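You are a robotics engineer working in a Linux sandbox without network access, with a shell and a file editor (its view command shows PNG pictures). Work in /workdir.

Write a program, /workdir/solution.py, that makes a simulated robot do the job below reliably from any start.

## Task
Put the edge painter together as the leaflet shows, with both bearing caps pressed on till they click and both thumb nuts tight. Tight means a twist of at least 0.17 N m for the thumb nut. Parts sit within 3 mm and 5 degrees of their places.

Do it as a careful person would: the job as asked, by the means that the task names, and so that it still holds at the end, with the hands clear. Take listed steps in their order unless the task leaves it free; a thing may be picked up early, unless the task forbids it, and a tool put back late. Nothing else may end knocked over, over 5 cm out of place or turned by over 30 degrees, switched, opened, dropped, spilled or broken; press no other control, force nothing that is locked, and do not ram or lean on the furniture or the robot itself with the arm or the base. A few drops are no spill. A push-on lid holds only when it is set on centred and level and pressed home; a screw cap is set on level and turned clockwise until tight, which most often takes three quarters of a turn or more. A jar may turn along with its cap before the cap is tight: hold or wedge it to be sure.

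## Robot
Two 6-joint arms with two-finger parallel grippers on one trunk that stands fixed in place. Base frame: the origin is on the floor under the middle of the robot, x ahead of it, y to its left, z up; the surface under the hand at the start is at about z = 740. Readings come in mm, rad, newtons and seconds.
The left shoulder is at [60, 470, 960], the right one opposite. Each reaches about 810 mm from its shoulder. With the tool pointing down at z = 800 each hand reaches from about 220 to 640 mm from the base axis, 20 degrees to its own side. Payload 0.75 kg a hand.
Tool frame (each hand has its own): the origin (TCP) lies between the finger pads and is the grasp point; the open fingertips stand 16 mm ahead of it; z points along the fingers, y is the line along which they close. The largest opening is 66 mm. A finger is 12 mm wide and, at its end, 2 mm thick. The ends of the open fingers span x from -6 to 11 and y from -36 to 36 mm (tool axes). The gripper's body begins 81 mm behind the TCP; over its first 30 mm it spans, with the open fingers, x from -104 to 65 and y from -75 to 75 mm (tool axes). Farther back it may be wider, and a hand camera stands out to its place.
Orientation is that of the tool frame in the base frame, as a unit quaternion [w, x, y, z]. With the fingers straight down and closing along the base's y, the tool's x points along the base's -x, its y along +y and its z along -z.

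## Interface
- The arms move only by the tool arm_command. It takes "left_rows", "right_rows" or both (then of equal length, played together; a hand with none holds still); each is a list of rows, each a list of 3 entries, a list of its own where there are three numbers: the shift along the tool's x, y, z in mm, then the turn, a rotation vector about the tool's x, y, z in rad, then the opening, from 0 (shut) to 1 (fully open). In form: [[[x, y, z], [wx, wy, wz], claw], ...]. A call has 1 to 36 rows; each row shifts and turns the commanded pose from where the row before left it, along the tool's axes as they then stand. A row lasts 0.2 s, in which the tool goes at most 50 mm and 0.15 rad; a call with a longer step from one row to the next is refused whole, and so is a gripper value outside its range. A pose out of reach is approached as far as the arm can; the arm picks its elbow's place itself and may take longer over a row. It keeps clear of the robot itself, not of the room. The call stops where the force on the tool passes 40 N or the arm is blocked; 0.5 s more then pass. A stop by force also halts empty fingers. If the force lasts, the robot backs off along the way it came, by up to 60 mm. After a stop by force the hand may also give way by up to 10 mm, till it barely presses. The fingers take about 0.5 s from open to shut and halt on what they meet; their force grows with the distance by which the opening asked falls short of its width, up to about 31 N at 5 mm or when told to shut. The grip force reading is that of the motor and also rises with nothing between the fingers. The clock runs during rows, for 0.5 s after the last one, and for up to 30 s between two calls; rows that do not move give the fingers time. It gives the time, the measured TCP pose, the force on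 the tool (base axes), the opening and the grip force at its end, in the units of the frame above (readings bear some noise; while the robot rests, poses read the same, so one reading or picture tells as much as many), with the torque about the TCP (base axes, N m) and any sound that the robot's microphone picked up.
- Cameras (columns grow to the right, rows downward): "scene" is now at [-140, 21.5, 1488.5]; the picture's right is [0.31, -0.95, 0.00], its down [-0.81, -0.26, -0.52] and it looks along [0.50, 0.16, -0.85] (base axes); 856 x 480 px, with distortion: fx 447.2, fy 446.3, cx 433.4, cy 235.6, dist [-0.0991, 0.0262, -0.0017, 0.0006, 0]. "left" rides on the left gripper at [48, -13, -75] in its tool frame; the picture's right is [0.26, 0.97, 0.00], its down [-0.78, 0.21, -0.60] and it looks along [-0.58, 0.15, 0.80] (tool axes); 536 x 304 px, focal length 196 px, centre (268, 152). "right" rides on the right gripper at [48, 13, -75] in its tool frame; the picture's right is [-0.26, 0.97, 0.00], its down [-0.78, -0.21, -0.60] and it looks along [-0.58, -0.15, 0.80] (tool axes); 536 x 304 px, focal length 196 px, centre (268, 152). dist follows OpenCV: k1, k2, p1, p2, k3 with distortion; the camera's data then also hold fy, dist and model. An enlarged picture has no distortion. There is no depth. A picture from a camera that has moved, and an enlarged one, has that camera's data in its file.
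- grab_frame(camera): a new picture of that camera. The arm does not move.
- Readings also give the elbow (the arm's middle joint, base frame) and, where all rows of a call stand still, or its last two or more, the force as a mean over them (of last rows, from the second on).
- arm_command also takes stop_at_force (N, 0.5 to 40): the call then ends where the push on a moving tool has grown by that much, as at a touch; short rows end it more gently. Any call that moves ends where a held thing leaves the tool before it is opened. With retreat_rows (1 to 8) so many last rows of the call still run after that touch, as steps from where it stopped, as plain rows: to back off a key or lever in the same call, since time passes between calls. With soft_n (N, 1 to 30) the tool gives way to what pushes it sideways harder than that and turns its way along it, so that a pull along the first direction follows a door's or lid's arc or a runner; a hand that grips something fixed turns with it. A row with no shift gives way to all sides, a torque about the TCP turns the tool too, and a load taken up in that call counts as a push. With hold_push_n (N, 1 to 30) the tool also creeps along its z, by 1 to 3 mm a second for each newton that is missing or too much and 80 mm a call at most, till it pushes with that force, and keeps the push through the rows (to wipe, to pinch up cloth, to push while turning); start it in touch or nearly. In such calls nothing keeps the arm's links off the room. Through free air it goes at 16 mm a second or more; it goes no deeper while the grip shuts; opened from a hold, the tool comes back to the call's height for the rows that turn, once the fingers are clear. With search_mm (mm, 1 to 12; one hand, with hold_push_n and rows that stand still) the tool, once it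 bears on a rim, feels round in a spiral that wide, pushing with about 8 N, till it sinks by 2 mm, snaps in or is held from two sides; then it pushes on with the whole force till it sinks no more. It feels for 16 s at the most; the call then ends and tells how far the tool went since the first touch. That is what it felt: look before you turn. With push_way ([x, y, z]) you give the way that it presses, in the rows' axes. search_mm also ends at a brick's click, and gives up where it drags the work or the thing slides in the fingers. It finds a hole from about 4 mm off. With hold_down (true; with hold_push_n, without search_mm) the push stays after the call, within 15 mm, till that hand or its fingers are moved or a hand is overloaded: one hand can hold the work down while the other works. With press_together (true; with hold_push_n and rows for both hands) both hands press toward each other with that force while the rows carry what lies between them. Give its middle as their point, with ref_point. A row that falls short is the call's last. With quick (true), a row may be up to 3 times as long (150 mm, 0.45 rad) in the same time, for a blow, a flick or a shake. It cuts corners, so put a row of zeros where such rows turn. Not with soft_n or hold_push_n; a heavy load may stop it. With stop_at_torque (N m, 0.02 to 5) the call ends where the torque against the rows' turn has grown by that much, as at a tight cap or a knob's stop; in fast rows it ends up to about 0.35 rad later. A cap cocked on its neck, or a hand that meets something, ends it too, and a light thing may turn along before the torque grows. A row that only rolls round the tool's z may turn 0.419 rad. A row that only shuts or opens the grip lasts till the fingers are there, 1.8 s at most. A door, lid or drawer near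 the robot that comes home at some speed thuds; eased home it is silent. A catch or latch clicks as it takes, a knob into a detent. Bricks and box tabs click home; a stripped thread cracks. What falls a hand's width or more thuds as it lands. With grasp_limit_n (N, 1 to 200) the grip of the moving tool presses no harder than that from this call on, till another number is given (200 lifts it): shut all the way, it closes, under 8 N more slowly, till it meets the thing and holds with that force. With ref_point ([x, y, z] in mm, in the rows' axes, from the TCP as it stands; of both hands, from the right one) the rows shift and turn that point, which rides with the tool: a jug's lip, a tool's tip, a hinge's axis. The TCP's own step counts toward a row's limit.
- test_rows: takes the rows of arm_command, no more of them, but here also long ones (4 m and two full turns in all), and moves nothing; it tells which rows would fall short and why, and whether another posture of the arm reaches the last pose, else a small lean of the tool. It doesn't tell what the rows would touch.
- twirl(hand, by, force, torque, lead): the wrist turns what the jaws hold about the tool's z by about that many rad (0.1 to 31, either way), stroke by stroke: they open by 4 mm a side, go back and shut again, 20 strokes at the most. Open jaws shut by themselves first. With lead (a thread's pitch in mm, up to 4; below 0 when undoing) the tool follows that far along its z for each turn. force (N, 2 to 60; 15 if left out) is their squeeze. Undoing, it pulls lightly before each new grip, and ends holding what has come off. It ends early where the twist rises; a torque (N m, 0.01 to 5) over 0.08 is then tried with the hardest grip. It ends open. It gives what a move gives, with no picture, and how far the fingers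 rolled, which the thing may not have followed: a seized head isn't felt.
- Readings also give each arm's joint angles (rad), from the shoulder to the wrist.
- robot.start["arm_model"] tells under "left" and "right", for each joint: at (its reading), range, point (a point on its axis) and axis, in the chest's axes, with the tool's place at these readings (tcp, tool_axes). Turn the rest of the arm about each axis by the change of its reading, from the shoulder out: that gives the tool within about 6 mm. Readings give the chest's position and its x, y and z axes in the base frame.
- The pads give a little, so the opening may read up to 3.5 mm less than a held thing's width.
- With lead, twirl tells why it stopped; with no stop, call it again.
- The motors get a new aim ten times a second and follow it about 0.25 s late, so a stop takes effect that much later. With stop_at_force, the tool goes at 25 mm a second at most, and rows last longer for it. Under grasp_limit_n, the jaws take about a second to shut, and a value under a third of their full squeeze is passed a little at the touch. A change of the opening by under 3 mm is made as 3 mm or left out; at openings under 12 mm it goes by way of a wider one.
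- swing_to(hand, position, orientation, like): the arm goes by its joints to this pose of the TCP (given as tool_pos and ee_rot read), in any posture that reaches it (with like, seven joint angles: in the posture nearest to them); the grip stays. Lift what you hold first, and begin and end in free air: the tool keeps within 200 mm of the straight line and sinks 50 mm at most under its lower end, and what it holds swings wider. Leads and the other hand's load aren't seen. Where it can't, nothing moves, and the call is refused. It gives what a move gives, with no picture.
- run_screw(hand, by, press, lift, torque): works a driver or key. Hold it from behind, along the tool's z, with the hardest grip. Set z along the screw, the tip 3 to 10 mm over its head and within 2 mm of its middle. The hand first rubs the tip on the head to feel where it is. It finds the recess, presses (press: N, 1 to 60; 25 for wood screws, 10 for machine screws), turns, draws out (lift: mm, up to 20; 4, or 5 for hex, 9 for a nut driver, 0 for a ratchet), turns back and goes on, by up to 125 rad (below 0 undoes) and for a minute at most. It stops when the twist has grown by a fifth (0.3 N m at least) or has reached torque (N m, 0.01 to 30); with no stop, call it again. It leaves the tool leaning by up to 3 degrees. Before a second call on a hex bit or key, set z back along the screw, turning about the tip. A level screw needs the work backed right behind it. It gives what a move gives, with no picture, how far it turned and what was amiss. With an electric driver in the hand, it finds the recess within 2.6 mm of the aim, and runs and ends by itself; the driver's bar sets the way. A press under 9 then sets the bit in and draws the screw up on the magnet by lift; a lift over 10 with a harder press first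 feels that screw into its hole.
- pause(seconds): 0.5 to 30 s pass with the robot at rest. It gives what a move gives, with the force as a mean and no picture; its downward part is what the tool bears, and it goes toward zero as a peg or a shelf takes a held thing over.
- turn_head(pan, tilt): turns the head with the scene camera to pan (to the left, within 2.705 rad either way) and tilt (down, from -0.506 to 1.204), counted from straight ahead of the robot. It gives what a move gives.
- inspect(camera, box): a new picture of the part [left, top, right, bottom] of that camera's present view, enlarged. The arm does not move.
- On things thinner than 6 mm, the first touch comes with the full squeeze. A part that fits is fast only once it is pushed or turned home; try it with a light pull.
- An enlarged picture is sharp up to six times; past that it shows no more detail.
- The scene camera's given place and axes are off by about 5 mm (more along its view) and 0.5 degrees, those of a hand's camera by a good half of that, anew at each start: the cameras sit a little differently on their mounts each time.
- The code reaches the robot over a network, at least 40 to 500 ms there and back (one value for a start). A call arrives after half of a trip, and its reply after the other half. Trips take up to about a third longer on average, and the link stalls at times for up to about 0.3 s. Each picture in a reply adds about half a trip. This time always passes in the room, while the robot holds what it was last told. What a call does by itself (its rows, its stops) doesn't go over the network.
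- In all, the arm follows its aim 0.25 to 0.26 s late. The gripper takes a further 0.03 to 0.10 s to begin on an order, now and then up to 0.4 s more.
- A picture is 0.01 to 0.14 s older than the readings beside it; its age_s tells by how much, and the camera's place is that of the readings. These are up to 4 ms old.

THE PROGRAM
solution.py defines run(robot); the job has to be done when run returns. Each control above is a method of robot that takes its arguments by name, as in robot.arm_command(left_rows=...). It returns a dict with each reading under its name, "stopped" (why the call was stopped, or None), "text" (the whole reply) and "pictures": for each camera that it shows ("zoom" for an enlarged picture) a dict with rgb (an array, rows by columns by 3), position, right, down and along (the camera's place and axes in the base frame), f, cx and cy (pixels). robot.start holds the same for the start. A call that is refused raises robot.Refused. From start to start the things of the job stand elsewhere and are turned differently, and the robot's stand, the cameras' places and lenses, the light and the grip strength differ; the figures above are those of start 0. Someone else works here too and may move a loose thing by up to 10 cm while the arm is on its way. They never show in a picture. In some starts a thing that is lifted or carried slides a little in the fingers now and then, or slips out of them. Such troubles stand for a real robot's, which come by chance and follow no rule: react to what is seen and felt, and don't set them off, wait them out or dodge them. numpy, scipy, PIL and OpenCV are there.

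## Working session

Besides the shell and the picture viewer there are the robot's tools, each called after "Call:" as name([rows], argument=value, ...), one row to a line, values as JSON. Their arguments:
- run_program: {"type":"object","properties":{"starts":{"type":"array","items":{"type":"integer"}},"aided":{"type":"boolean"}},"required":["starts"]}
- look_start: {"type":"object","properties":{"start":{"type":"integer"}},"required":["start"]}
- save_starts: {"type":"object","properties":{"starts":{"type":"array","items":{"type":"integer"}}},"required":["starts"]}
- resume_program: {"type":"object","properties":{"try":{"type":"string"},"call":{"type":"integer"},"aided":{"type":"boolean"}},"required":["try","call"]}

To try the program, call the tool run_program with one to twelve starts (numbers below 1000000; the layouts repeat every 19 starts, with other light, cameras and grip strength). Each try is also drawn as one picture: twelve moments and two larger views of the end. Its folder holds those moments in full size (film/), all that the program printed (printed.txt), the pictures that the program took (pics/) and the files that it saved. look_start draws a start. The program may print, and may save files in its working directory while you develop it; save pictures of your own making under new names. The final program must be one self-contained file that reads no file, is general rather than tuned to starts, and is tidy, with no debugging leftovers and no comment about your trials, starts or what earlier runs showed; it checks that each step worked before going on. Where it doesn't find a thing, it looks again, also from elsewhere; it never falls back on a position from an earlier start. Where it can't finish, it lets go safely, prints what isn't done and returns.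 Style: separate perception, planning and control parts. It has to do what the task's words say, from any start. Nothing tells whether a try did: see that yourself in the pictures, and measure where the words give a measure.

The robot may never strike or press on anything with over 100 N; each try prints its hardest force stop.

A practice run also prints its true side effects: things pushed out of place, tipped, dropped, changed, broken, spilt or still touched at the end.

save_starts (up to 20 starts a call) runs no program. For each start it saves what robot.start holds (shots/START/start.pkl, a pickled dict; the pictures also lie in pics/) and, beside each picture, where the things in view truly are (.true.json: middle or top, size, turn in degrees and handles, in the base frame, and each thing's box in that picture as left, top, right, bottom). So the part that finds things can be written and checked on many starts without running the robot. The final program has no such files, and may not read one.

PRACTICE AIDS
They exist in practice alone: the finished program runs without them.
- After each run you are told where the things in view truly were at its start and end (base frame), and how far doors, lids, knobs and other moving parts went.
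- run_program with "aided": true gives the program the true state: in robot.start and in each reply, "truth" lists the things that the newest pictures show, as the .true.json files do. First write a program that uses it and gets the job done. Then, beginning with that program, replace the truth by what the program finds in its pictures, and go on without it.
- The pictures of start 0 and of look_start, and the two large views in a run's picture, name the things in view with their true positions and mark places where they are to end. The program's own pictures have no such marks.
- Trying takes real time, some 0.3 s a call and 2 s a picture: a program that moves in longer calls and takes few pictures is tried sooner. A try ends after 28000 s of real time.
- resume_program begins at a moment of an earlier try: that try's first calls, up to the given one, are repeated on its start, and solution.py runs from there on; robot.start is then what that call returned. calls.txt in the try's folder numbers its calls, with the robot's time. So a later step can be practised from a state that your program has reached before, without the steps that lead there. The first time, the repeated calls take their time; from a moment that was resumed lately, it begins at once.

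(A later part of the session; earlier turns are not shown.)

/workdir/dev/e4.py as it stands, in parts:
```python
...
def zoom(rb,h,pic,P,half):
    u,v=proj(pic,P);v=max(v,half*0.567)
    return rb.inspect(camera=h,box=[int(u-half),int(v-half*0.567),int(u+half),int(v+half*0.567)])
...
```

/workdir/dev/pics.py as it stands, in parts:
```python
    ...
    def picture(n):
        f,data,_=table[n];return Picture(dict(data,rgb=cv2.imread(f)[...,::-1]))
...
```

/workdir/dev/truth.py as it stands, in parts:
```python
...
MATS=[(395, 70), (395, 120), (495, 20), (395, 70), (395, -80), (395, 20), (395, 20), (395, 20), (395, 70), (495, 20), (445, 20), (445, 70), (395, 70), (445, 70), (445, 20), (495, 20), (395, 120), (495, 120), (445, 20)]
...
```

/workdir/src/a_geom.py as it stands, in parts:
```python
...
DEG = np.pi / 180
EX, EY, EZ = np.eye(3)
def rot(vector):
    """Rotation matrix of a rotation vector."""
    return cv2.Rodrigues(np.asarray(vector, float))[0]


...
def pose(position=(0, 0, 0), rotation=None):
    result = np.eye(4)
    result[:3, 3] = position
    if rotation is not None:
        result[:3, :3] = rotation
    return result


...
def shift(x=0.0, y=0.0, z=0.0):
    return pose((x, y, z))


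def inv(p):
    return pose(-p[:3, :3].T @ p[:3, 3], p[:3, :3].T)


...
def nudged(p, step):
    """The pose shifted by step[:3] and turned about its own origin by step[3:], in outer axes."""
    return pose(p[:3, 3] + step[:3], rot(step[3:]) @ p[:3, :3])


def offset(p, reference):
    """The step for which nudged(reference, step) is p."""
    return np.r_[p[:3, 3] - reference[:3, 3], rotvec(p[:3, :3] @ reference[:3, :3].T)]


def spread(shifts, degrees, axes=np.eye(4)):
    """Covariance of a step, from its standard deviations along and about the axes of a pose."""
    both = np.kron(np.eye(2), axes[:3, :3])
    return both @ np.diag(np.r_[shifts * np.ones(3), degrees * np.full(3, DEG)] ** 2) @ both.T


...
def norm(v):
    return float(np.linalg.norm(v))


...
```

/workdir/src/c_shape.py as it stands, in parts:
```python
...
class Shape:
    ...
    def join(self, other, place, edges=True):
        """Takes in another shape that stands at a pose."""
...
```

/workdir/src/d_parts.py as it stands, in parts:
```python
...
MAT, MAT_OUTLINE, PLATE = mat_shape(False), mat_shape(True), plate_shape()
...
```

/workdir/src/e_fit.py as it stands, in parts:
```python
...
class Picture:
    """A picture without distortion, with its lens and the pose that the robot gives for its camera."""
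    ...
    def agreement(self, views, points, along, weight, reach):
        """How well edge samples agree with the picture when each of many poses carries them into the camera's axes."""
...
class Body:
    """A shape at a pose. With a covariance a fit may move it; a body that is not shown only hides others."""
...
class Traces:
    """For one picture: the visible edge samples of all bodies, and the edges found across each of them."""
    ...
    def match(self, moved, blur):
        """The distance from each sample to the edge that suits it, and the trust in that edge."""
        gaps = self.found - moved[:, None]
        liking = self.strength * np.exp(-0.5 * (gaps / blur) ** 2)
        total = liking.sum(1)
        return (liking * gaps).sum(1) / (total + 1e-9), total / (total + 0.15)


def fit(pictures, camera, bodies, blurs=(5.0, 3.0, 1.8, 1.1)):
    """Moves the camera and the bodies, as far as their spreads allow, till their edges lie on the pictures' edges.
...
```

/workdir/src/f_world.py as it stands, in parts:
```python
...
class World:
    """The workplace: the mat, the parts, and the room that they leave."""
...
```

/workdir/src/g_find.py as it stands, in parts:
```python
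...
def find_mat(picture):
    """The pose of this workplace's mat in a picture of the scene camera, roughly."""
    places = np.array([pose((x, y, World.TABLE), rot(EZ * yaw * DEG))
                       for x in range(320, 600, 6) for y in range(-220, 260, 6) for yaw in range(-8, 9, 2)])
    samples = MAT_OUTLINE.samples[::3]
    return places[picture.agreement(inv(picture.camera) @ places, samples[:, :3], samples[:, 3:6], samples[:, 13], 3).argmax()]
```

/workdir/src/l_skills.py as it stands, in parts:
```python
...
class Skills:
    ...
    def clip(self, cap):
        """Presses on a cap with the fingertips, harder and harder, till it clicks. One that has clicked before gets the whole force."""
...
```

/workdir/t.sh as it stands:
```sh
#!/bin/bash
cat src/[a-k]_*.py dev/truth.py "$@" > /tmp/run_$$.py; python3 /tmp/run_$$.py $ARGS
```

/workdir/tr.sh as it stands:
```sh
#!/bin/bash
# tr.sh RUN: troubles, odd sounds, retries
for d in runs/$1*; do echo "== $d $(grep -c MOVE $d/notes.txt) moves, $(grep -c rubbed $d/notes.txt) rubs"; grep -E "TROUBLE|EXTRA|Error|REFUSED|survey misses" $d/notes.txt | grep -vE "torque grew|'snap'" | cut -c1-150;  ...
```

```bash
cd /workdir; ./tr.sh 035 | cut -c1-130; grep -hE "pressing 14|pressed" runs/035*/notes.txt | awk '{print $2,$3,$NF}' | sort | uniq -c | sort -rn | head -8
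```

```text
== runs/035_start46 16 moves, 5 rubs
307 EXTRA arm_command stopped in row 5 (left hand): the force on the tool passed its limit at 44 N (the readings are from after th
308 TROUBLE stopped in row 5 (left hand): the force on the tool passed its limit at 44 N (the readings are from after the stop); t
331 EXTRA arm_command stopped in row 6 (left hand): the force on the tool passed its limit at 41 N (the readings are from after th
332 TROUBLE stopped in row 6 (left hand): the force on the tool passed its limit at 41 N (the readings are from after the stop); t
354 EXTRA arm_command stopped in row 6 (left hand): the force on the tool passed its limit at 42 N (the readings are from after th
355 TROUBLE stopped in row 6 (left hand): the force on the tool passed its limit at 42 N (the readings are from after the stop); t
406 EXTRA arm_command stopped in row 5 (left hand): the held thing left the tool; the commanded pose is now the measured one {}
407 TROUBLE the bearing cap slipped out of the fingers
414 survey misses bearing cap 0.49 159
== runs/035_start47 19 moves, 7 rubs
109 TROUBLE the trough is not where it was
392 EXTRA arm_command stopped in row 6 (left hand): the force on the tool passed its limit at 41 N (the readings are from after th
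393 TROUBLE stopped in row 6 (left hand): the force on the tool passed its limit at 41 N (the readings are from after the stop); t
479 EXTRA arm_command stopped in row 5 (left hand): the held thing left the tool; the commanded pose is now the measured one {}
480 TROUBLE the thumb nut slipped out of the fingers
488 survey misses thumb nut 0.05 180
524 TROUBLE the thumb nut does not sit in its place
569 TROUBLE the thumb nut does not sit in its place
612 TROUBLE the thumb nut does not sit in its place
654 TROUBLE the thumb nut does not sit in its place
699 TROUBLE the thumb nut does not sit in its place
743 TROUBLE the thumb nut does not sit in its place
787 TROUBLE the thumb nut does not sit in its place
== runs/035_start48 17 moves, 2 rubs
147 TROUBLE the wiper is not where it was
== runs/035_start49 16 moves, 6 rubs
== runs/035_start50 12 moves, 3 rubs
351 TROUBLE the deck is not where it was
== runs/035_start51 13 moves, 3 rubs
== runs/035_start52 16 moves, 1 rubs
== runs/035_start53 13 moves, 3 rubs
227 TROUBLE the bearing cap is not where it was
== runs/035_start54 14 moves, 3 rubs
465 EXTRA arm_command stopped in row 4 (left hand): the held thing left the tool; the commanded pose is now the measured one {}
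466 TROUBLE the thumb nut slipped out of the fingers
== runs/035_start55 0 moves, 0 rubs
5 TROUBLE the mat is not to be seen
8 TROUBLE the mat is not to be seen
11 TROUBLE the mat is not to be seen
14 TROUBLE the mat is not to be seen
17 TROUBLE the mat is not to be seen
20 TROUBLE the mat is not to be seen
23 TROUBLE the mat is not to be seen
26 TROUBLE the mat is not to be seen
== runs/035_start56 13 moves, 4 rubs
464 EXTRA arm_command stopped in row 7 (left hand): the force on the tool passed its limit at 41 N (the readings are from after th
465 TROUBLE stopped in row 7 (left hand): the force on the tool passed its limit at 41 N (the readings are from after the stop); t
499 TROUBLE the deck is not where it was
506 TROUBLE there is no way to move the deck
508 TROUBLE there is no way to move the deck
510 TROUBLE there is no way to move the deck
512 TROUBLE there is no way to move the deck
514 TROUBLE there is no way to move the deck
516 TROUBLE there is no way to move the deck
518 TROUBLE there is no way to move the deck
== runs/035_start57 16 moves, 2 rubs
64 TROUBLE the trough is not where it was
157 EXTRA arm_command stopped in row 5 (left hand): the held thing left the tool; the commanded pose is now the measured one {}
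158 TROUBLE the roller slipped out of the fingers
     16 pressing 14 False
     11 pressing 14 True
      7 pressed True 0.1]
      6 pressed True -0.1]
      3 pressed True -0.0]
      2 pressed True 0.2]
      2 pressed True 0.0]
      2 pressed True -0.2]
```

```bash
cd /workdir && cat runs/035_start55/notes.txt | head -20; cat src/g_find.py; ls runs/035_start55/pics | head
```

```text
5 mat [453.97 128.72] 0.42
5 TROUBLE the mat is not to be seen
8 mat [450.71 129.03] 0.42
8 TROUBLE the mat is not to be seen
11 mat [449.5  129.34] 0.42
11 TROUBLE the mat is not to be seen
14 mat [468.44 123.89] 0.45
14 TROUBLE the mat is not to be seen
17 mat [451.08 128.34] 0.42
17 TROUBLE the mat is not to be seen
20 mat [450.28 130.28] 0.42
20 TROUBLE the mat is not to be seen
23 mat [454.   127.72] 0.42
23 TROUBLE the mat is not to be seen
26 mat [450.54 129.06] 0.42
26 TROUBLE the mat is not to be seen


class Finder:
    """Searches one picture for loose things: first for their colours, then for their edges."""
    STEP, SURE = 2.0, 0.6
    LEDGES = (12, 15, 53)  # heights of the frame's foot, the trough's floor and the deck, on which a dropped thing may lie
    AREA = grid((-230, -380), (230, 350), STEP)

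    def __init__(self, picture, camera, mat, hiders):
        self.picture, self.camera, self.mat = picture, camera, mat
        self.hiders = [Body(b.shape, b.pose, shown=False) for b in hiders]
        self.view = inv(camera.pose @ picture.drift)
        bare = apply(mat, grid((-180, -220), (160, 220), 10).reshape(-1, 3))
        bare = bare[self._in_view(bare)]
        grey = np.median(self._at(picture.rgb, bare) if len(bare) > 20 else picture.rgb.reshape(-1, 3), 0)
        red, green, blue = np.moveaxis(np.log((cv2.GaussianBlur(picture.rgb, (0, 0), 0.8) + 6) / (grey + 6)), -1, 0)
        self.colours = np.dstack([(red + green + blue) / 3, red - green, green - blue])

    def _at(self, image, points):
        pixels = self.picture.project(apply(self.view, points))
        return self.picture.sample(image, pixels if points.ndim > 2 else pixels[None]).reshape(points.shape[:-1] + image.shape[2:])

    def _in_view(self, points):
        seen = apply(self.view, points)
        visible = (seen[:, 2] > 25) & self.picture.contains(self.picture.project(seen))
        for body in self.hiders + [self.camera] * (self.camera.shape is not None):
            keep = np.flatnonzero(visible)
            visible[keep] = ~body.shape.hides(apply(inv(body.pose), points[keep]), inv(self.view @ body.pose)[:3, 3])
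        return visible

    def _likeness(self, kind):
        misses = [(((self.colours - middle) / tolerance) ** 4).sum(2) for middle, tolerance in kind.colour.reshape(-1, 2, 3)]
        return np.exp(-0.7 * np.min(misses, 0)).astype(np.float32)

    def _at_workplace(self, points):
        """Whether points lie clear of the leaflets and of the neighbours' work."""
        x, y, _ = np.moveaxis(apply(inv(self.mat), points), -1, 0)
        return (x < 190) & (y < 304) & (y > -350)

    def seeds(self, kind, level, frame):
        """The points of the table, or of the frame at a level above it, at which the kind's footprint best covers its colour."""
        height = min(apply(kind.rests[0], kind.shape.skin)[:, 2].mean(), 12)
        points = apply(self.mat, self.AREA + (level + height) * EZ)
        plan = self._at(self._likeness(kind), points)
        coloured = plan > 0.2
        coloured[coloured] = self._in_view(points[coloured])
        plan, heat = plan * coloured, np.zeros_like(plan)
        half = self.STEP * int(kind.radius / self.STEP + 8)
        cells = grid((-half, -half), (half, half), self.STEP)
        for yaw in kind.headings(kind.rests[0])[::2]:
            back = inv(turn(EZ, yaw) @ kind.rests[0])
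            inside = kind.shape.hides(apply(back, cells.reshape(-1, 3)), apply(back, 1e5 * EZ)).reshape(cells.shape[:2]).astype(np.float32)
            rim = cv2.dilate(inside, np.ones((11, 11))) - cv2.dilate(inside, np.ones((5, 5)))
            heat = np.maximum(heat, cv2.filter2D(plan, -1, inside / inside.sum() - rim / rim.sum()))
        heat *= (np.abs(apply(inv(frame), points)[..., :2]) < FRAME_FOOT).all(-1) if level else self._at_workplace(points)
        seeds, least = [], max(0.12, 0.25 * heat.max())
        while len(seeds) < 5 and heat.max() > least:
            row, column = np.unravel_index(heat.argmax(), heat.shape)
            seeds.append(points[row, column] - height * EZ)
            cv2.circle(heat, (int(column), int(row)), int(kind.radius / self.STEP) + 1, 0.0, -1)
        return seeds

    def _guesses(self, kind, rest, seed):
        """The two poses near the seed in which the edges of a thing in this rest agree best with the picture."""
        span = 6 + 0.25 * kind.radius
        steps = np.linspace(-span, span, 2 * int(span / 2.2) + 1)
        shifts = np.array([shift(x, y) for x in steps for y in steps])
        reach = int(np.clip(2.2 * self.picture.f / apply(self.view, seed)[2], 2, 10))
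        stride = 1 + len(kind.shape.samples) // 250
        middle = (apply(rest, kind.shape.skin).max(0) + apply(rest, kind.shape.skin).min(0)) * (0.5, 0.5, 0)
        options = []
        for yaw in kind.headings(rest):
            place = pose(seed, rot(EZ * yaw)) @ pose(-middle) @ rest
            trace = Traces(self.picture, self.camera, [Body(kind.shape, place)] + self.hiders, 0, stride)
            if len(trace.body) > 10:
                scores = self.picture.agreement(self.view @ shifts @ place, trace.points, trace.direction, trace.weight, reach)
                options.append((scores.max(), shifts[scores.argmax()] @ place))
        return [place for _, place in sorted(options, key=lambda option: -option[0])[:2]]

    def _overlap(self, body, likeness):
        """How well the body's silhouette and the patch of its colour cover each other, from 0 to 1."""
        eye, skin = inv(self.view)[:3, 3], apply(body.pose, body.shape.skin)
        level = skin[:, 2].min() + 0.5
        shadow = eye + (skin - eye) * (eye[2] - level) / np.maximum(eye[2] - skin[:, 2:], 20)
        low, high = shadow.min(0)[:2] - 5, shadow.max(0)[:2] + 5
        points = grid(low, high, (high - low).max() / 45).reshape(-1, 3) + level * EZ
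        points = points[self._in_view(points)]
        if len(points) < 50:
            return 0.0
        covered, colour = body.shape.hides(apply(inv(body.pose), points), apply(inv(body.pose), eye)), self._at(likeness, points)
        return (covered * colour).sum() / (np.maximum(covered, colour).sum() + 1e-6)

    def fits(self, kind, seed):
        """Bodies fitted near the seed in each of the kind's rests, with scores for their edges."""
        for rank, rest in enumerate(kind.rests):
            for guess in self._guesses(kind, rest, seed):
                body = Body(kind.shape, guess, spread((4, 4, 0.1), (0.1, 0.1, 8)))
                fit([self.picture], self.camera, [body] + self.hiders, (3.0, 1.8, 1.1))
                if self._at_workplace(body.pose[:3, 3]) and all(
                        body.shape.clearance(other.shape, inv(body.pose) @ other.pose) > -2 for other in self.hiders):
                    yield body, body.support * body.count / (body.count + 4) - 0.04 * (rank > 0)

    def take(self, kind, shunned=(), frame=None):
        """Finds one thing of the kind, away from the shunned points, and gives its pose. From then on it hides others.

        Given the frame's pose, it is also sought on the frame.
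        """
        likeness, best, best_score = self._likeness(kind), None, self.SURE
        for seed in (seed for level in (0, *self.LEDGES * (frame is not None)) for seed in self.seeds(kind, level, frame)):
            if all(norm(seed[:2] - point[:2]) > 15 for point in shunned):
                for body, score in self.fits(kind, seed):
                    score += 0.5 * (self._overlap(body, likeness) - 0.6)
                    note("   guess", kind.name, 0, apply(inv(self.mat), body.pose[:3, 3]), body.support, body.count, score)
                    if score > best_score:
                        best, best_score = body, score
            if best_score > 0.8:
                break
        if best:
            self.hiders.append(Body(best.shape, best.pose, shown=False))
            return best.pose


def find_mat(picture):
    """The pose of this workplace's mat in a picture of the scene camera, roughly."""
    places = np.array([pose((x, y, World.TABLE), rot(EZ * yaw * DEG))
                       for x in range(320, 600, 6) for y in range(-220, 260, 6) for yaw in range(-8, 9, 2)])
    samples = MAT_OUTLINE.samples[::3]
    return places[picture.agreement(inv(picture.camera) @ places, samples[:, :3], samples[:, 3:6], samples[:, 13], 3).argmax()]
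000_left.json
000_left.png
000_right.json
000_right.png
000_scene.json
000_scene.png
005_scene.json
005_scene.png
006_zoom.json
006_zoom.png
```

```bash
cd /workdir && cat > dev/t60.py <<'E'
import glob
d='runs/035_start55/pics/'
def load(n):
    j=json.load(open(d+n+'.json'));j['rgb']=cv2.imread(d+n+'.png')[...,::-1].copy();return j
print(json.load(open(d+'005_scene.json')))
E
python3 -c "
import json;print(json.load(open('/workdir/runs/035_start55/pics/005_scene.json')))"; sed -n 1,110p src/e_fit.py; cat dev/off.py
```

```text
{'position': [-126.6, -0.0, 1501.1], 'right': [-0.001, -1.0, 0.0], 'down': [-0.7522, 0.0007, -0.6589], 'along': [0.6589, -0.0006, -0.7522], 'f': 416.2, 'cx': 433.4, 'cy': 235.6, 'fy': 415.5, 'dist': [-0.0991, 0.0262, -0.0017, 0.0006, 0], 'model': 'radial', 'age_s': 0.103}

# ======================================================================== perception: fitting models to pictures

class Picture:
    """A picture without distortion, with its lens and the pose that the robot gives for its camera."""

    def __init__(self, data):
        self.rgb = np.asarray(data["rgb"], np.float32)
        self.f = float(data["f"])
        self.centre = np.array([data["cx"], data["cy"]], float) - 0.5
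        u, _, v = np.linalg.svd(np.column_stack([data["right"], data["down"], data["along"]]))
        self.camera = pose(data["position"], u @ v)
        self.size = np.array(self.rgb.shape[1::-1])
        if data.get("dist") is not None:
            lens = np.array([[self.f, 0, self.centre[0]], [0, data.get("fy", self.f), self.centre[1]], [0, 0, 1]])
            ideal = lens.copy()
            ideal[1, 1] = self.f
            self.rgb = cv2.undistort(self.rgb, lens, np.asarray(data["dist"], float), None, ideal)
        self.tone = 16 * np.sqrt(cv2.GaussianBlur(self.rgb, (0, 0), 0.6).clip(0) + 4)
        self.drift = np.eye(4)
        self._evidence = {}

    def project(self, points):
        """Pixels of points that are given in the camera's axes."""
        return self.centre + self.f * points[..., :2] / np.maximum(points[..., 2:], 1.0)

    def rays(self, pixels):
        flat = (np.asarray(pixels, float) - self.centre) / self.f
        return np.concatenate([flat, np.ones(flat.shape[:-1] + (1,))], -1)

    def contains(self, pixels, margin=0):
        return ((pixels >= margin) & (pixels <= self.size - 1 - margin)).all(-1)

    def sample(self, image, pixels):
        grid = pixels.reshape(len(pixels), -1, 2).astype(np.float32)
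        values = cv2.remap(image, grid, None, cv2.INTER_LINEAR, borderMode=cv2.BORDER_REPLICATE)
        return values.reshape(pixels.shape[:-1] + image.shape[2:])

    def evidence(self, reach):
        """For each of eight directions, a map of how clearly an edge of that direction runs within reach."""
        if reach not in self._evidence:
            right, down = (cv2.Sobel(self.tone, cv2.CV_32F, *d, scale=1 / 8) for d in ((1, 0), (0, 1)))
            slopes = [np.linalg.norm(np.cos(a) * down - np.sin(a) * right, axis=2) for a in np.arange(8) * np.pi / 8]
            disc = cv2.getStructuringElement(cv2.MORPH_ELLIPSE, (2 * (reach // 2) + 1,) * 2)
            maps = []
            for k in range(8):
                edge = cv2.GaussianBlur(slopes[k] - 1.5 * slopes[k - 4], (0, 0), 0.8).clip(0)
                edge = cv2.GaussianBlur(cv2.dilate(edge ** 2 / (edge ** 2 + 2.5 ** 2), disc), (0, 0), 0.5 * reach)
                maps.append(edge - 0.6 * cv2.blur(edge, (8 * reach + 1,) * 2))
            self._evidence[reach] = np.pad(np.array(maps), ((0, 0), (1, 1), (1, 1)))
        return self._evidence[reach]

    def agreement(self, views, points, along, weight, reach):
        """How well edge samples agree with the picture when each of many poses carries them into the camera's axes."""
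        maps, scores = self.evidence(reach), []
        points, along = points.astype(np.float32), along.astype(np.float32)
        for part in np.array_split(views.astype(np.float32), 1 + len(views) * len(points) // 200000):
            seen, way = part[:, :3, :3] @ points.T + part[:, :3, 3:], part[:, :3, :3] @ along.T
            flat = seen[:, :2] / np.maximum(seen[:, 2:], 1.0)
            way = way[:, :2] - flat * way[:, 2:]
            direction = np.rint(np.arctan2(way[:, 1], way[:, 0]) * (8 / np.pi)).astype(int) % 8
            column, row = ((self.f * flat[:, k] + (self.centre[k] + 1.5)).clip(0, self.size[k] + 1).astype(int) for k in (0, 1))
            scores.append(maps[direction, row, column] @ weight)
        return np.concatenate(scores) / max(weight.sum(), 1e-6)


class Body:
    """A shape at a pose. With a covariance a fit may move it; a body that is not shown only hides others."""

    def __init__(self, shape, place, covariance=None, shown=True):
        self.shape, self.pose, self.prior, self.shown = shape, place, place, shown
        self.covariance = covariance
        self.information = None if covariance is None else np.linalg.inv(covariance)
        self.support, self.count = 0.0, 0


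class Traces:
    """For one picture: the visible edge samples of all bodies, and the edges found across each of them."""
    PEAKS = 5

    def __init__(self, picture, camera, bodies, reach, stride=1):
        self.picture = picture
        to_camera = inv(camera.pose @ picture.drift)
        blockers = bodies + [camera] * (camera.shape is not None)
        eyes = [inv(to_camera @ body.pose)[:3, 3] for body in blockers]
        blocks = []
        for index, body in enumerate(bodies):
            if not body.shown or not len(body.shape.samples):
                continue
            points, along, weight, kind, outline = (c[::stride] for c in body.shape.seen_from(eyes[index]))
            seen = apply(to_camera @ body.pose, points)
            keep = np.flatnonzero((seen[:, 2] > 25) & picture.contains(picture.project(seen), 3))
            for other, eye in zip(blockers, eyes):
                keep = keep[~other.shape.hides(apply(inv(other.pose) @ body.pose, points[keep]), eye)]
            pixels = picture.project(seen[keep])
            ahead = picture.project(apply(to_camera @ body.pose, points[keep] + 0.1 * along[keep])) - pixels
            apart = np.linalg.norm(ahead, axis=1) * 10 * body.shape.spacing * stride
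            blocks.append(np.column_stack([np.full(len(keep), index), points[keep], pixels, unit(ahead),
                                           weight[keep] * np.clip(apart / 4, 0.2, 1.0), kind[keep], outline[keep], along[keep]]))
        table = np.vstack(blocks) if blocks else np.zeros((0, 14))
        self.body, self.points, self.pixels = table[:, 0].astype(int), table[:, 1:4], table[:, 4:6]
        self.along, self.weight = table[:, 6:8], table[:, 8]
        self.across = self.along[:, ::-1] * [1, -1]
        self.line, self.outline, self.direction = table[:, 9] == Shape.LINE, table[:, 10] > 0, table[:, 11:]
        if len(table) and reach:
            self._search(int(np.ceil(reach)) + 3)

    def _search(self, reach):
        steps = np.arange(-reach, reach + 1.0)
        grid = (self.pixels[:, None, None] + steps[None, :, None, None] * self.across[:, None, None]
import glob
class _L: n=0;truth=None
LOG=_L()
def load_state(tag,n=None):
    d=sorted(glob.glob('runs/'+tag+'*'),key=len)[0]
    if n is None: n=max(int(f.split('_')[-1][:-4]) for f in glob.glob(d+'/state_*'))
    return _U(open(f'{d}/state_{n}.pkl','rb')).load()
def describe(m):
    th=m.thing;t=m.taking(th.pose);g=m.goal@m.grip;q=m.arm.calibration.joints(t);q2=m.arm.calibration.joints(g)
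    return '%s%d %d>%d q%.2f>%.2f%s'%(m.arm.hand[0],m.width,np.degrees(np.arccos(min(1,-t[2,2]))),np.degrees(np.arccos(min(1,-g[2,2]))),q[2],q2[2],('!' if m.seat is not None else '')+(' skew%d'%(m.skew/DEG) if m.skew else ''))
```

View /workdir/runs/035_start55/pics/005_scene.png

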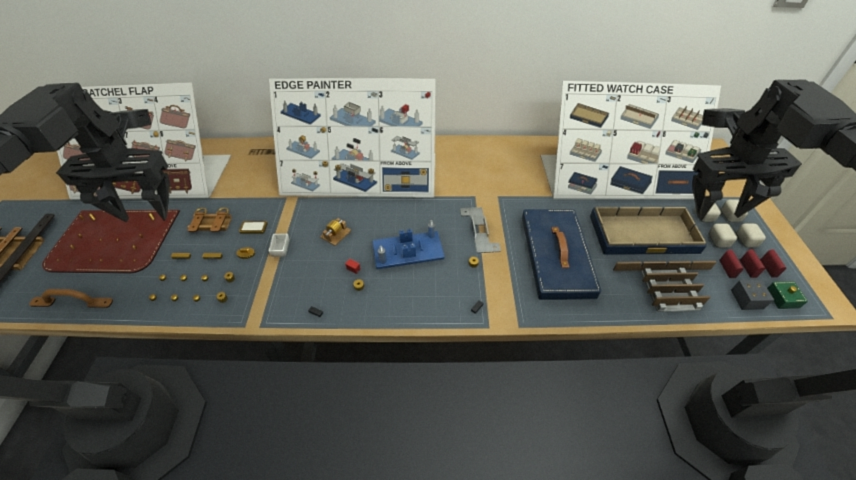

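```bash
cd /workdir && cat > dev/t60.py <<'E'
import glob
def load(p):
    j=json.load(open(p+'.json'));j['rgb']=cv2.imread(p+'.png')[...,::-1].copy();return Picture(j)
def note(*a): pass
def cands(picture,n=4):
    places = np.array([pose((x, y, World.TABLE), rot(EZ * yaw * DEG)) for x in range(320, 600, 6) for y in range(-220, 260, 6) for yaw in range(-8, 9, 2)])
    s = MAT_OUTLINE.samples[::3]
    sc=picture.agreement(inv(picture.camera) @ places, s[:, :3], s[:, 3:6], s[:, 13], 3);out=[]
    for _ in range(n):
        k=sc.argmax();out.append((places[k],sc[k]));sc[np.linalg.norm(places[:,:2,3]-places[k,:2,3],axis=1)<22]=-9
    return out
seen=set()
for d in sorted(glob.glob('runs/03[05]*')+glob.glob('runs/032*')):
    st=int(d.split('start')[1])
    if st in seen: continue
    seen.add(st)
    fs=[f for f in sorted(glob.glob(d+'/pics/*_scene.png')) if '000_' not in f]
    if not fs: continue
    whole=load(fs[0][:-4]);row=[]
    for place,sc in cands(whole,3):
        camera = Body(None, whole.camera, spread((5, 5, 7), 0.5, whole.camera));plate=Body(PLATE,np.eye(4),shown=False)
        loose = spread((12, 12, 0.1), (0.05, 0.05, 1.5));o = Body(MAT_OUTLINE, place, loose)
        fit([whole], camera, [o, plate], (4.0, 2.5, 1.5));m=Body(MAT,o.pose,loose);fit([whole],camera,[m,plate],(3.0,1.8,1.1))
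        row.append('%4.0f %4.0f a%.2f o%.2f m%.2f'%(*(place[:2,3]-MATS[st%19]),sc,o.support,m.support))
    print(st,' | '.join(row),[l.split()[-1] for l in open(d+'/notes.txt') if ' mat ' in l][:1])
E
./t.sh dev/t60.py
```

```text
1  -21   -4 a0.46 o0.62 m0.55 |  -45   -4 a0.37 o0.61 m0.55 |  -21 -118 a0.33 o0.57 m0.30 ['0.66']
11   -5   -2 a0.49 o0.69 m0.57 |  -29   -2 a0.38 o0.69 m0.57 |   19   -2 a0.35 o0.69 m0.57 ['0.69']
12    3   -8 a0.50 o0.71 m0.49 |    9 -266 a0.38 o0.63 m0.33 |    3  -68 a0.37 o0.60 m0.41 ['0.67']
13    7   10 a0.51 o0.73 m0.47 |   31   10 a0.39 o0.73 m0.42 |  -17   10 a0.35 o0.73 m0.48 ['0.69']
14    7    0 a0.43 o0.69 m0.42 |    7  -66 a0.34 o0.58 m0.38 |  -17    0 a0.33 o0.69 m0.42 ['0.66']
15   -7  -12 a0.50 o0.66 m0.54 |  -31  -12 a0.37 o0.67 m0.54 |   -7  -72 a0.35 o0.56 m0.39 ['0.67']
16   -9   -4 a0.48 o0.70 m0.48 |   -9  -58 a0.36 o0.59 m0.33 |   -3 -202 a0.34 o0.58 m0.31 ['0.64']
17   11    2 a0.48 o0.70 m0.55 |   11  -64 a0.36 o0.58 m0.43 |   11 -250 a0.34 o0.64 m0.32 ['0.68']
18   13   -6 a0.46 o0.69 m0.55 |  -11   -6 a0.35 o0.70 m0.55 |   13  -66 a0.33 o0.57 m0.33 ['0.69']
9   -7    6 a0.51 o0.71 m0.51 |  -31    6 a0.35 o0.71 m0.51 |   17    6 a0.34 o0.71 m0.51 ['0.65']
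38   -3    4 a0.50 o0.71 m0.44 |   -3  -56 a0.37 o0.60 m0.34 |   -3 -194 a0.36 o0.61 m0.32 ['0.64']
39   -3  -10 a0.48 o0.68 m0.45 |  -27  -10 a0.41 o0.68 m0.45 |   -3 -262 a0.36 o0.61 m0.29 ['0.62']
40   11   12 a0.48 o0.63 m0.44 |  -13   12 a0.34 o0.63 m0.44 |   35   12 a0.34 o0.70 m0.49 ['0.66']
41   21   -2 a0.48 o0.67 m0.55 |   21  -62 a0.34 o0.56 m0.40 |   21 -266 a0.34 o0.57 m0.27 ['0.66']
42    3   -2 a0.51 o0.72 m0.52 |   27   -2 a0.37 o0.71 m0.52 |  -21   -2 a0.36 o0.72 m0.52 ['0.67']
43  -15   -6 a0.52 o0.68 m0.46 |  -39   -6 a0.38 o0.68 m0.46 |  -15 -132 a0.35 o0.58 m0.29 ['0.66']
44   -3   12 a0.51 o0.72 m0.49 |   -3  -54 a0.37 o0.59 m0.38 |   21   12 a0.35 o0.72 m0.49 ['0.65']
45   -3    0 a0.49 o0.70 m0.50 |   21    0 a0.35 o0.69 m0.50 |   -3  -60 a0.33 o0.59 m0.37 ['0.65']
46    3    4 a0.49 o0.69 m0.52 |  -21    4 a0.34 o0.69 m0.52 |   27    4 a0.33 o0.69 m0.53 ['0.66']
47    5  -12 a0.48 o0.70 m0.44 |   29  -12 a0.36 o0.70 m0.50 |  -19   -6 a0.33 o0.70 m0.44 ['0.65']
48    1    6 a0.49 o0.63 m0.44 |  -23    6 a0.36 o0.63 m0.44 |   25    6 a0.36 o0.63 m0.54 ['0.68']
49    7   -8 a0.48 o0.67 m0.60 |  -17   -8 a0.38 o0.57 m0.49 |  -47   -8 a0.33 o0.56 m0.48 ['0.69']
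50    3   -2 a0.50 o0.71 m0.55 |    3  -62 a0.36 o0.59 m0.43 |    3 -194 a0.35 o0.59 m0.35 ['0.69']
51  -11   -2 a0.52 o0.75 m0.56 |   13   -2 a0.37 o0.74 m0.56 |  -35   -2 a0.37 o0.75 m0.56 ['0.70']
52  -23   -6 a0.43 o0.62 m0.46 |  -23  -60 a0.32 o0.57 m0.33 |  -47   -6 a0.32 o0.49 m0.43 ['0.68']
53   -1  -18 a0.48 o0.68 m0.54 |  -25  -18 a0.40 o0.68 m0.40 |   23  -18 a0.36 o0.67 m0.53 ['0.67']
54   -3   -4 a0.49 o0.71 m0.53 |   -3  -64 a0.35 o0.58 m0.38 |   -3 -124 a0.33 o0.59 m0.30 ['0.66']
55  -19    2 a0.46 o0.64 m0.41 |  -19  -52 a0.36 o0.58 m0.33 |  -19 -190 a0.34 o0.58 m0.27 ['0.42']
56    1   -6 a0.48 o0.69 m0.58 |  -23   -6 a0.35 o0.69 m0.58 |    1  -72 a0.33 o0.56 m0.45 ['0.70']
57   -3   -2 a0.50 o0.67 m0.53 |   -3  -68 a0.36 o0.58 m0.40 |   -3 -206 a0.35 o0.57 m0.32 ['0.66']
```

```bash
cd /workdir && sed -n 110,233p src/e_fit.py; cat > dev/t61.py <<'E'
def load(p):
    j=json.load(open(p+'.json'));j['rgb']=cv2.imread(p+'.png')[...,::-1].copy();return Picture(j)
def draw(pic,cam,bodies):
    im=np.ascontiguousarray(np.clip(255*(pic.rgb[...,::-1].clip(0)/255)**0.7,0,255).astype('u1'))
    t=Traces(pic,cam,bodies,4)
    gap,tr=t.match(np.zeros(len(t.body)),0.9)
    for p,w in zip(t.pixels,tr): cv2.circle(im,tuple(int(v) for v in np.round(p*16)),10,(0,255,0) if w>0.4 else (0,0,255),-1,cv2.LINE_AA,4)
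    return im
d='runs/035_start55/pics/';whole=load(d+'005_scene');zoom=load(d+'006_zoom');zoom.drift=inv(whole.camera)@zoom.camera
camera = Body(None, whole.camera, spread((5, 5, 7), 0.5, whole.camera));plate=Body(PLATE,np.eye(4),shown=False)
loose = spread((12, 12, 0.1), (0.05, 0.05, 1.5));o = Body(MAT_OUTLINE, find_mat(whole), loose)
print(o.pose[:2,3]);fit([whole], camera, [o, plate], (4.0, 2.5, 1.5));print(o.pose[:2,3],o.support,offset(camera.pose,whole.camera)*(1,1,1,57,57,57))
a=draw(whole,camera,[o,plate])
m=Body(MAT,o.pose,loose);b0=draw(zoom,camera,[m,plate]);fit([whole,zoom],camera,[m,plate],(3.0,1.8,1.1));print(m.pose[:2,3],m.support,offset(camera.pose,whole.camera)*(1,1,1,57,57,57))
cv2.imwrite('v/a.png',np.vstack([cv2.resize(a[150:390,100:528],(856,480)),b0,draw(zoom,camera,[m,plate])]))
E
./t.sh dev/t61.py
```

```text
        grid = (self.pixels[:, None, None] + steps[None, :, None, None] * self.across[:, None, None]
                + np.arange(-2.4, 2.5, 1.2)[None, None, :, None] * self.along[:, None, None])
        profile = self.picture.sample(self.picture.tone, grid).mean(2)
        slope = np.linalg.norm(profile[:, 3:-1] - profile[:, 1:-3], axis=2) / 2
        grey = profile.mean(2)
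        ridge = 2.5 * (grey[:, 2:-2] - np.maximum(grey[:, 4:], grey[:, :-4]) * 0.5 - (grey[:, 4:] + grey[:, :-4]) * 0.25)
        response = np.where(self.line[:, None], ridge, slope)
        left, mid, right = response[:, :-2], response[:, 1:-1], response[:, 2:]
        height = np.where((mid > left) & (mid >= right), mid.clip(0), 0)
        place = steps[3:-3] + 0.5 * (left - right) / np.minimum(left - 2 * mid + right, -1e-6)
        best = np.argsort(-height, 1)[:, :self.PEAKS + reach // 6]
        height = np.take_along_axis(height, best, 1)
        self.found = np.take_along_axis(place, best, 1).clip(-reach, reach)
        self.strength = height ** 2 / (height ** 2 + 5.0 ** 2) * np.sqrt(height / (height.max(1, keepdims=True) + 1e-6))

    def linearise(self, camera, bodies):
        """Each sample's shift across its edge since the search, and how that grows as its body or the camera moves."""
        places = np.array([body.pose for body in bodies])[self.body]
        lever = np.einsum("nij,nj->ni", places[:, :3, :3], self.points)
        world = lever + places[:, :3, 3]
        view = camera.pose @ self.picture.drift
        seen = apply(inv(view), world)
        moved = ((self.picture.project(seen) - self.pixels) * self.across).sum(1)
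        depth = np.maximum(seen[:, 2:], 1.0)
        gradient = self.picture.f / depth * np.column_stack([self.across, -(self.across * seen[:, :2] / depth).sum(1)])
        gradient = gradient @ view[:3, :3].T
        return (moved, np.hstack([gradient, np.cross(lever, gradient)]),
                -np.hstack([gradient, np.cross(world - camera.pose[:3, 3], gradient)]))

    def match(self, moved, blur):
        """The distance from each sample to the edge that suits it, and the trust in that edge."""
        gaps = self.found - moved[:, None]
        liking = self.strength * np.exp(-0.5 * (gaps / blur) ** 2)
        total = liking.sum(1)
        return (liking * gaps).sum(1) / (total + 1e-9), total / (total + 0.15)


def fit(pictures, camera, bodies, blurs=(5.0, 3.0, 1.8, 1.1)):
    """Moves the camera and the bodies, as far as their spreads allow, till their edges lie on the pictures' edges.

    All pictures come from the same camera pose. Each body is told which share of its edges was found.
    """
    free = [b for b in [camera] + bodies if b.information is not None]
    slot = {id(b): slice(6 * k, 6 * k + 6) for k, b in enumerate(free)}
    traces, normal = [], np.eye(6 * len(free))
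    for blur in blurs:
        traces = [Traces(p, camera, bodies, 2.5 * blur + 1, 2 if blur > 2.5 else 1) for p in pictures]
        traces = [t for t in traces if len(t.body)]
        for _ in range(5):
            normal, right = np.zeros((6 * len(free),) * 2), np.zeros(6 * len(free))
            for b in free:
                normal[slot[id(b)], slot[id(b)]] = b.information
                right[slot[id(b)]] = b.information @ offset(b.prior, b.pose)
            for trace in traces:
                moved, by_body, by_camera = trace.linearise(camera, bodies)
                gap, trust = trace.match(moved, blur)
                jacobian = np.zeros((len(gap), len(right)))
                if id(camera) in slot:
                    jacobian[:, slot[id(camera)]] = by_camera
                for index, b in enumerate(bodies):
                    if id(b) in slot:
                        jacobian[trace.body == index, slot[id(b)]] = by_body[trace.body == index]
                weighted = jacobian * (trust * trace.weight / blur ** 2)[:, None]
                normal += weighted.T @ jacobian
                right += weighted.T @ gap
            step = np.linalg.solve(normal, right)
            for b in free:
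                b.pose = nudged(b.pose, 1.3 * step[slot[id(b)]])
    covariance = np.linalg.inv(normal)
    for b in free:
        b.covariance = covariance[slot[id(b)], slot[id(b)]]
    hits, totals, counts = np.zeros((3, len(bodies)))
    for trace in traces:
        trust = trace.match(trace.linearise(camera, bodies)[0], 0.9)[1]
        hits += np.bincount(trace.body, trust * trace.weight, len(bodies))
        totals += np.bincount(trace.body, trace.weight, len(bodies))
        counts += np.bincount(trace.body, minlength=len(bodies))
    for b, hit, total, count in zip(bodies, hits, totals, counts):
        b.support, b.count = hit / max(total, 1e-6), int(count)
    camera.support, camera.count = hits.sum() / max(totals.sum(), 1e-6), int(counts.sum())


def scattered(places, covariance, count, random):
    """Poses drawn at random round the given ones."""
    steps = random.multivariate_normal(np.zeros(6), covariance, count * len(places))
    steps[::count] = 0
    result = np.repeat(places, count, 0)
    result[:, :3, :3] = Rotation.from_rotvec(steps[:, 3:]).as_matrix() @ result[:, :3, :3]
    result[:, :3, 3] += steps[:, :3]
    return result


def wide_fit(pictures, camera, bodies, mover, tries=3000):
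    """A fit in which the mover, the camera or a body, may be far off. The first picture is searched for it."""
    random = np.random.default_rng(0)
    trace = Traces(pictures[0], camera, bodies, 0)
    own = np.flatnonzero([mover is camera or bodies[k] is mover for k in trace.body])
    if len(own) < 8:
        return fit(pictures, camera, bodies)
    own = own[::1 + len(own) // 400]
    places = np.array([body.pose if mover is camera else np.eye(4) for body in bodies])[trace.body[own]]
    points = np.einsum("nij,nj->ni", places[:, :3, :3], trace.points[own]) + places[:, :3, 3]
    along = np.einsum("nij,nj->ni", places[:, :3, :3], trace.direction[own])
    best = mover.pose[None]
    for scale, count, reach, keep in ((1.2, tries, 6, 24), (0.3, tries // 24, 4, 12), (0.12, tries // 24, 2, 4)):
        guesses = scattered(best, scale ** 2 * mover.covariance, count, random)
        views = np.linalg.inv(guesses) if mover is camera else inv(camera.pose) @ guesses
        scores = pictures[0].agreement(views, points, along, trace.weight[own], reach)
        if len(best) > 1:
            champions = scores.reshape(-1, count).argmax(1) + count * np.arange(len(best))
            guesses, scores = guesses[champions], scores[champions]
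        best = guesses[np.argsort(-scores)[:keep]]
    starts, results, blurs = [body.pose for body in bodies], [], (3.0, 1.8, 1.1) if mover is camera else (1.8, 1.1)
    for guess in [mover.pose, *best]:
        for body, start in zip(bodies, starts):
            body.pose = start
        mover.pose = guess
        fit(pictures[:1], camera, bodies, blurs)
        miss = offset(mover.pose, mover.prior)
        results.append((mover.support - 0.002 * miss @ mover.information @ miss, [b.pose for b in [camera] + bodies]))
    for body, place in zip([camera] + bodies, max(results, key=lambda result: result[0])[1]):
        body.pose = place
    fit(pictures, camera, bodies, blurs)

[476. 122.]
[467.74 133.05] 0.640909668044724 [ 0.98 -1.92  2.72  0.91  0.51 -0.09]
[453.97 128.72] 0.4215435700166676 [-2.66  0.76 18.46  0.35  1.49 -0.1 ]
```

View /workdir/v/a.png

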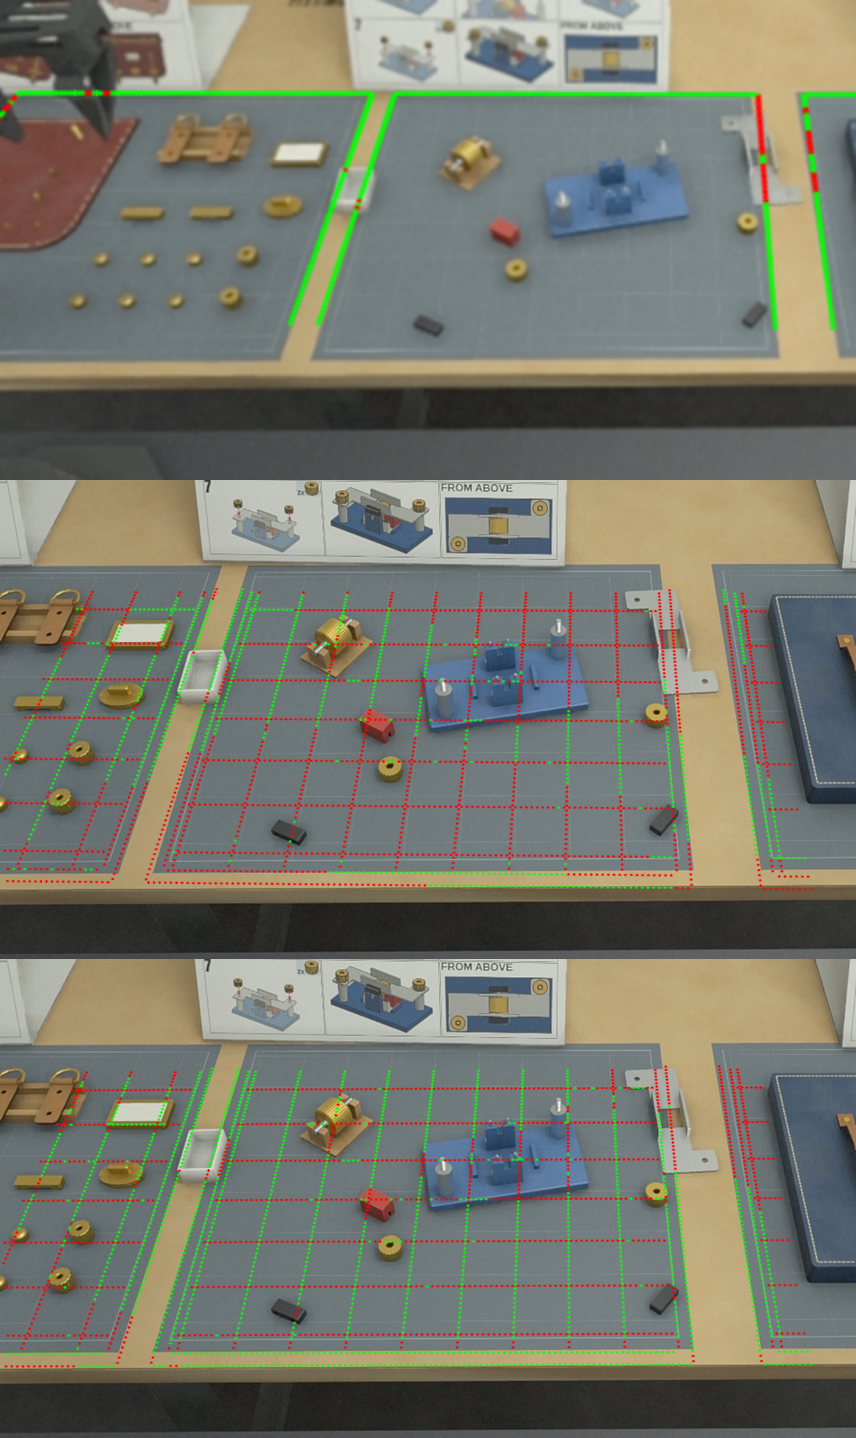

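```bash
cd /workdir && cat > dev/t62.py <<'E'
import glob
def load(p):
    j=json.load(open(p+'.json'));j['rgb']=cv2.imread(p+'.png')[...,::-1].copy();return Picture(j)
rng=np.random.default_rng(1);seen=set();plate=Body(PLATE,np.eye(4),shown=False)
loose = spread((12, 12, 0.1), (0.05, 0.05, 1.5))
for d in sorted(glob.glob('runs/035*')+glob.glob('runs/032*'))[::-1]:
    st=int(d.split('start')[1])
    fs=[f for f in sorted(glob.glob(d+'/pics/*_scene.png')) if '000_' not in f]
    n=int(fs[0].split('/')[-1][:3])
    whole=load(fs[0][:-4]);zoom=load(d+'/pics/%03d_zoom'%(n+1));zoom.drift=inv(whole.camera)@zoom.camera;given=whole.camera;row=[]
    for trial in range(3):
        if trial: whole.camera=nudged(given,rng.normal(0,1,6)*np.r_[4,4,4,[0.4*DEG]*3])
        t0=time.time()
        camera = Body(None, whole.camera, spread((5, 5, 7), 0.5, whole.camera));o = Body(MAT_OUTLINE, find_mat(whole), loose)
        fit([whole], camera, [o, plate], (4.0, 2.5, 1.5));start=camera.pose;res=[]
        for dx in (0,-8,8,-16,16):
            camera.pose=start;m=Body(MAT,o.pose@shift(dx),loose);fit([whole,zoom],camera,[m,plate],(3.0,1.8,1.1));res.append((m.support,m.pose[:2,3]-MATS[st%19]))
        row.append(' '.join('%2.0f'%(100*r[0]) for r in res)+' %s'%max(res,key=lambda r:r[0])[1].round())
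    print(st,' | '.join(row),'%.1f'%(time.time()-t0))
E
./t.sh dev/t62.py
```

```text
57 66 66 66 47 66 [-0. -5.] | 66 66 66 47 66 [-0. -1.] | 66 66 66 47 66 [-2. -0.] 0.9
56 70 50 70 52 47 [ 4. -3.] | 70 49 70 52 47 [ 0. -4.] | 70 51 70 48 70 [-1. -0.] 1.0
55 42 47 65 45 65 [-0.  3.] | 42 47 65 44 65 [-11.  -4.] | 42 46 65 45 65 [5. 3.] 1.0
54 66 66 66 48 66 [ 3. -4.] | 66 66 66 48 64 [  2. -13.] | 66 66 66 48 66 [ 2. -9.] 0.9
53 67 47 67 48 67 [  6. -10.] | 67 47 67 47 67 [  5. -10.] | 67 47 67 48 67 [ 10. -16.] 1.0
52 68 52 68 50 68 [-2. -4.] | 68 52 68 51 68 [ 1. -9.] | 68 52 68 51 68 [-3. -3.] 1.0
51 70 52 70 53 50 [-6.  0.] | 70 51 70 53 50 [-8. -2.] | 70 49 70 53 50 [-3. -6.] 1.0
50 69 69 69 52 68 [ 1. -0.] | 68 69 68 51 68 [3. 4.] | 68 68 68 51 68 [ 5. -7.] 1.0
49 69 50 69 52 64 [ 4. -5.] | 69 66 69 52 55 [ 1. -2.] | 69 51 69 52 60 [ 5. -9.] 1.0
48 68 52 68 52 68 [2. 2.] | 68 52 68 52 68 [8. 5.] | 68 49 68 52 48 [2. 5.] 1.1
47 65 48 65 49 46 [ 7. -9.] | 65 49 65 46 65 [  5. -17.] | 65 48 65 49 46 [ 1. -5.] 1.0
46 66 66 66 48 66 [ 2. -4.] | 66 66 66 48 66 [ 1. -7.] | 66 66 66 48 66 [-0. -5.] 0.9
45 65 65 65 47 65 [ 1. -3.] | 65 65 65 46 65 [ 2. -6.] | 65 65 65 47 48 [ 3. -0.] 0.9
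44 65 65 65 51 59 [-4.  7.] | 65 65 65 51 63 [-12.   7.] | 65 57 65 51 65 [-8.  9.] 0.9
43 66 49 66 50 66 [-3. -3.] | 66 49 66 50 66 [-7. -3.] | 66 48 66 49 66 [-11.   3.] 0.9
42 67 67 67 49 66 [ 3. -3.] | 67 67 67 49 67 [ 2. -1.] | 67 67 67 49 67 [2. 2.] 0.9
41 66 66 66 47 46 [4. 1.] | 66 66 66 47 44 [  6. -10.] | 65 66 65 65 46 [ 9. -1.] 1.0
40 66 46 66 48 66 [ 4. 11.] | 66 45 66 48 66 [ 3. 11.] | 66 46 66 47 54 [7. 0.] 1.0
39 62 62 62 49 63 [-5. -6.] | 62 62 62 48 62 [-9. -5.] | 62 62 62 49 59 [-9. -5.] 0.9
38 64 64 64 47 46 [-3.  5.] | 63 63 64 47 46 [-5. -5.] | 64 64 65 47 46 [-2.  5.] 0.9
```

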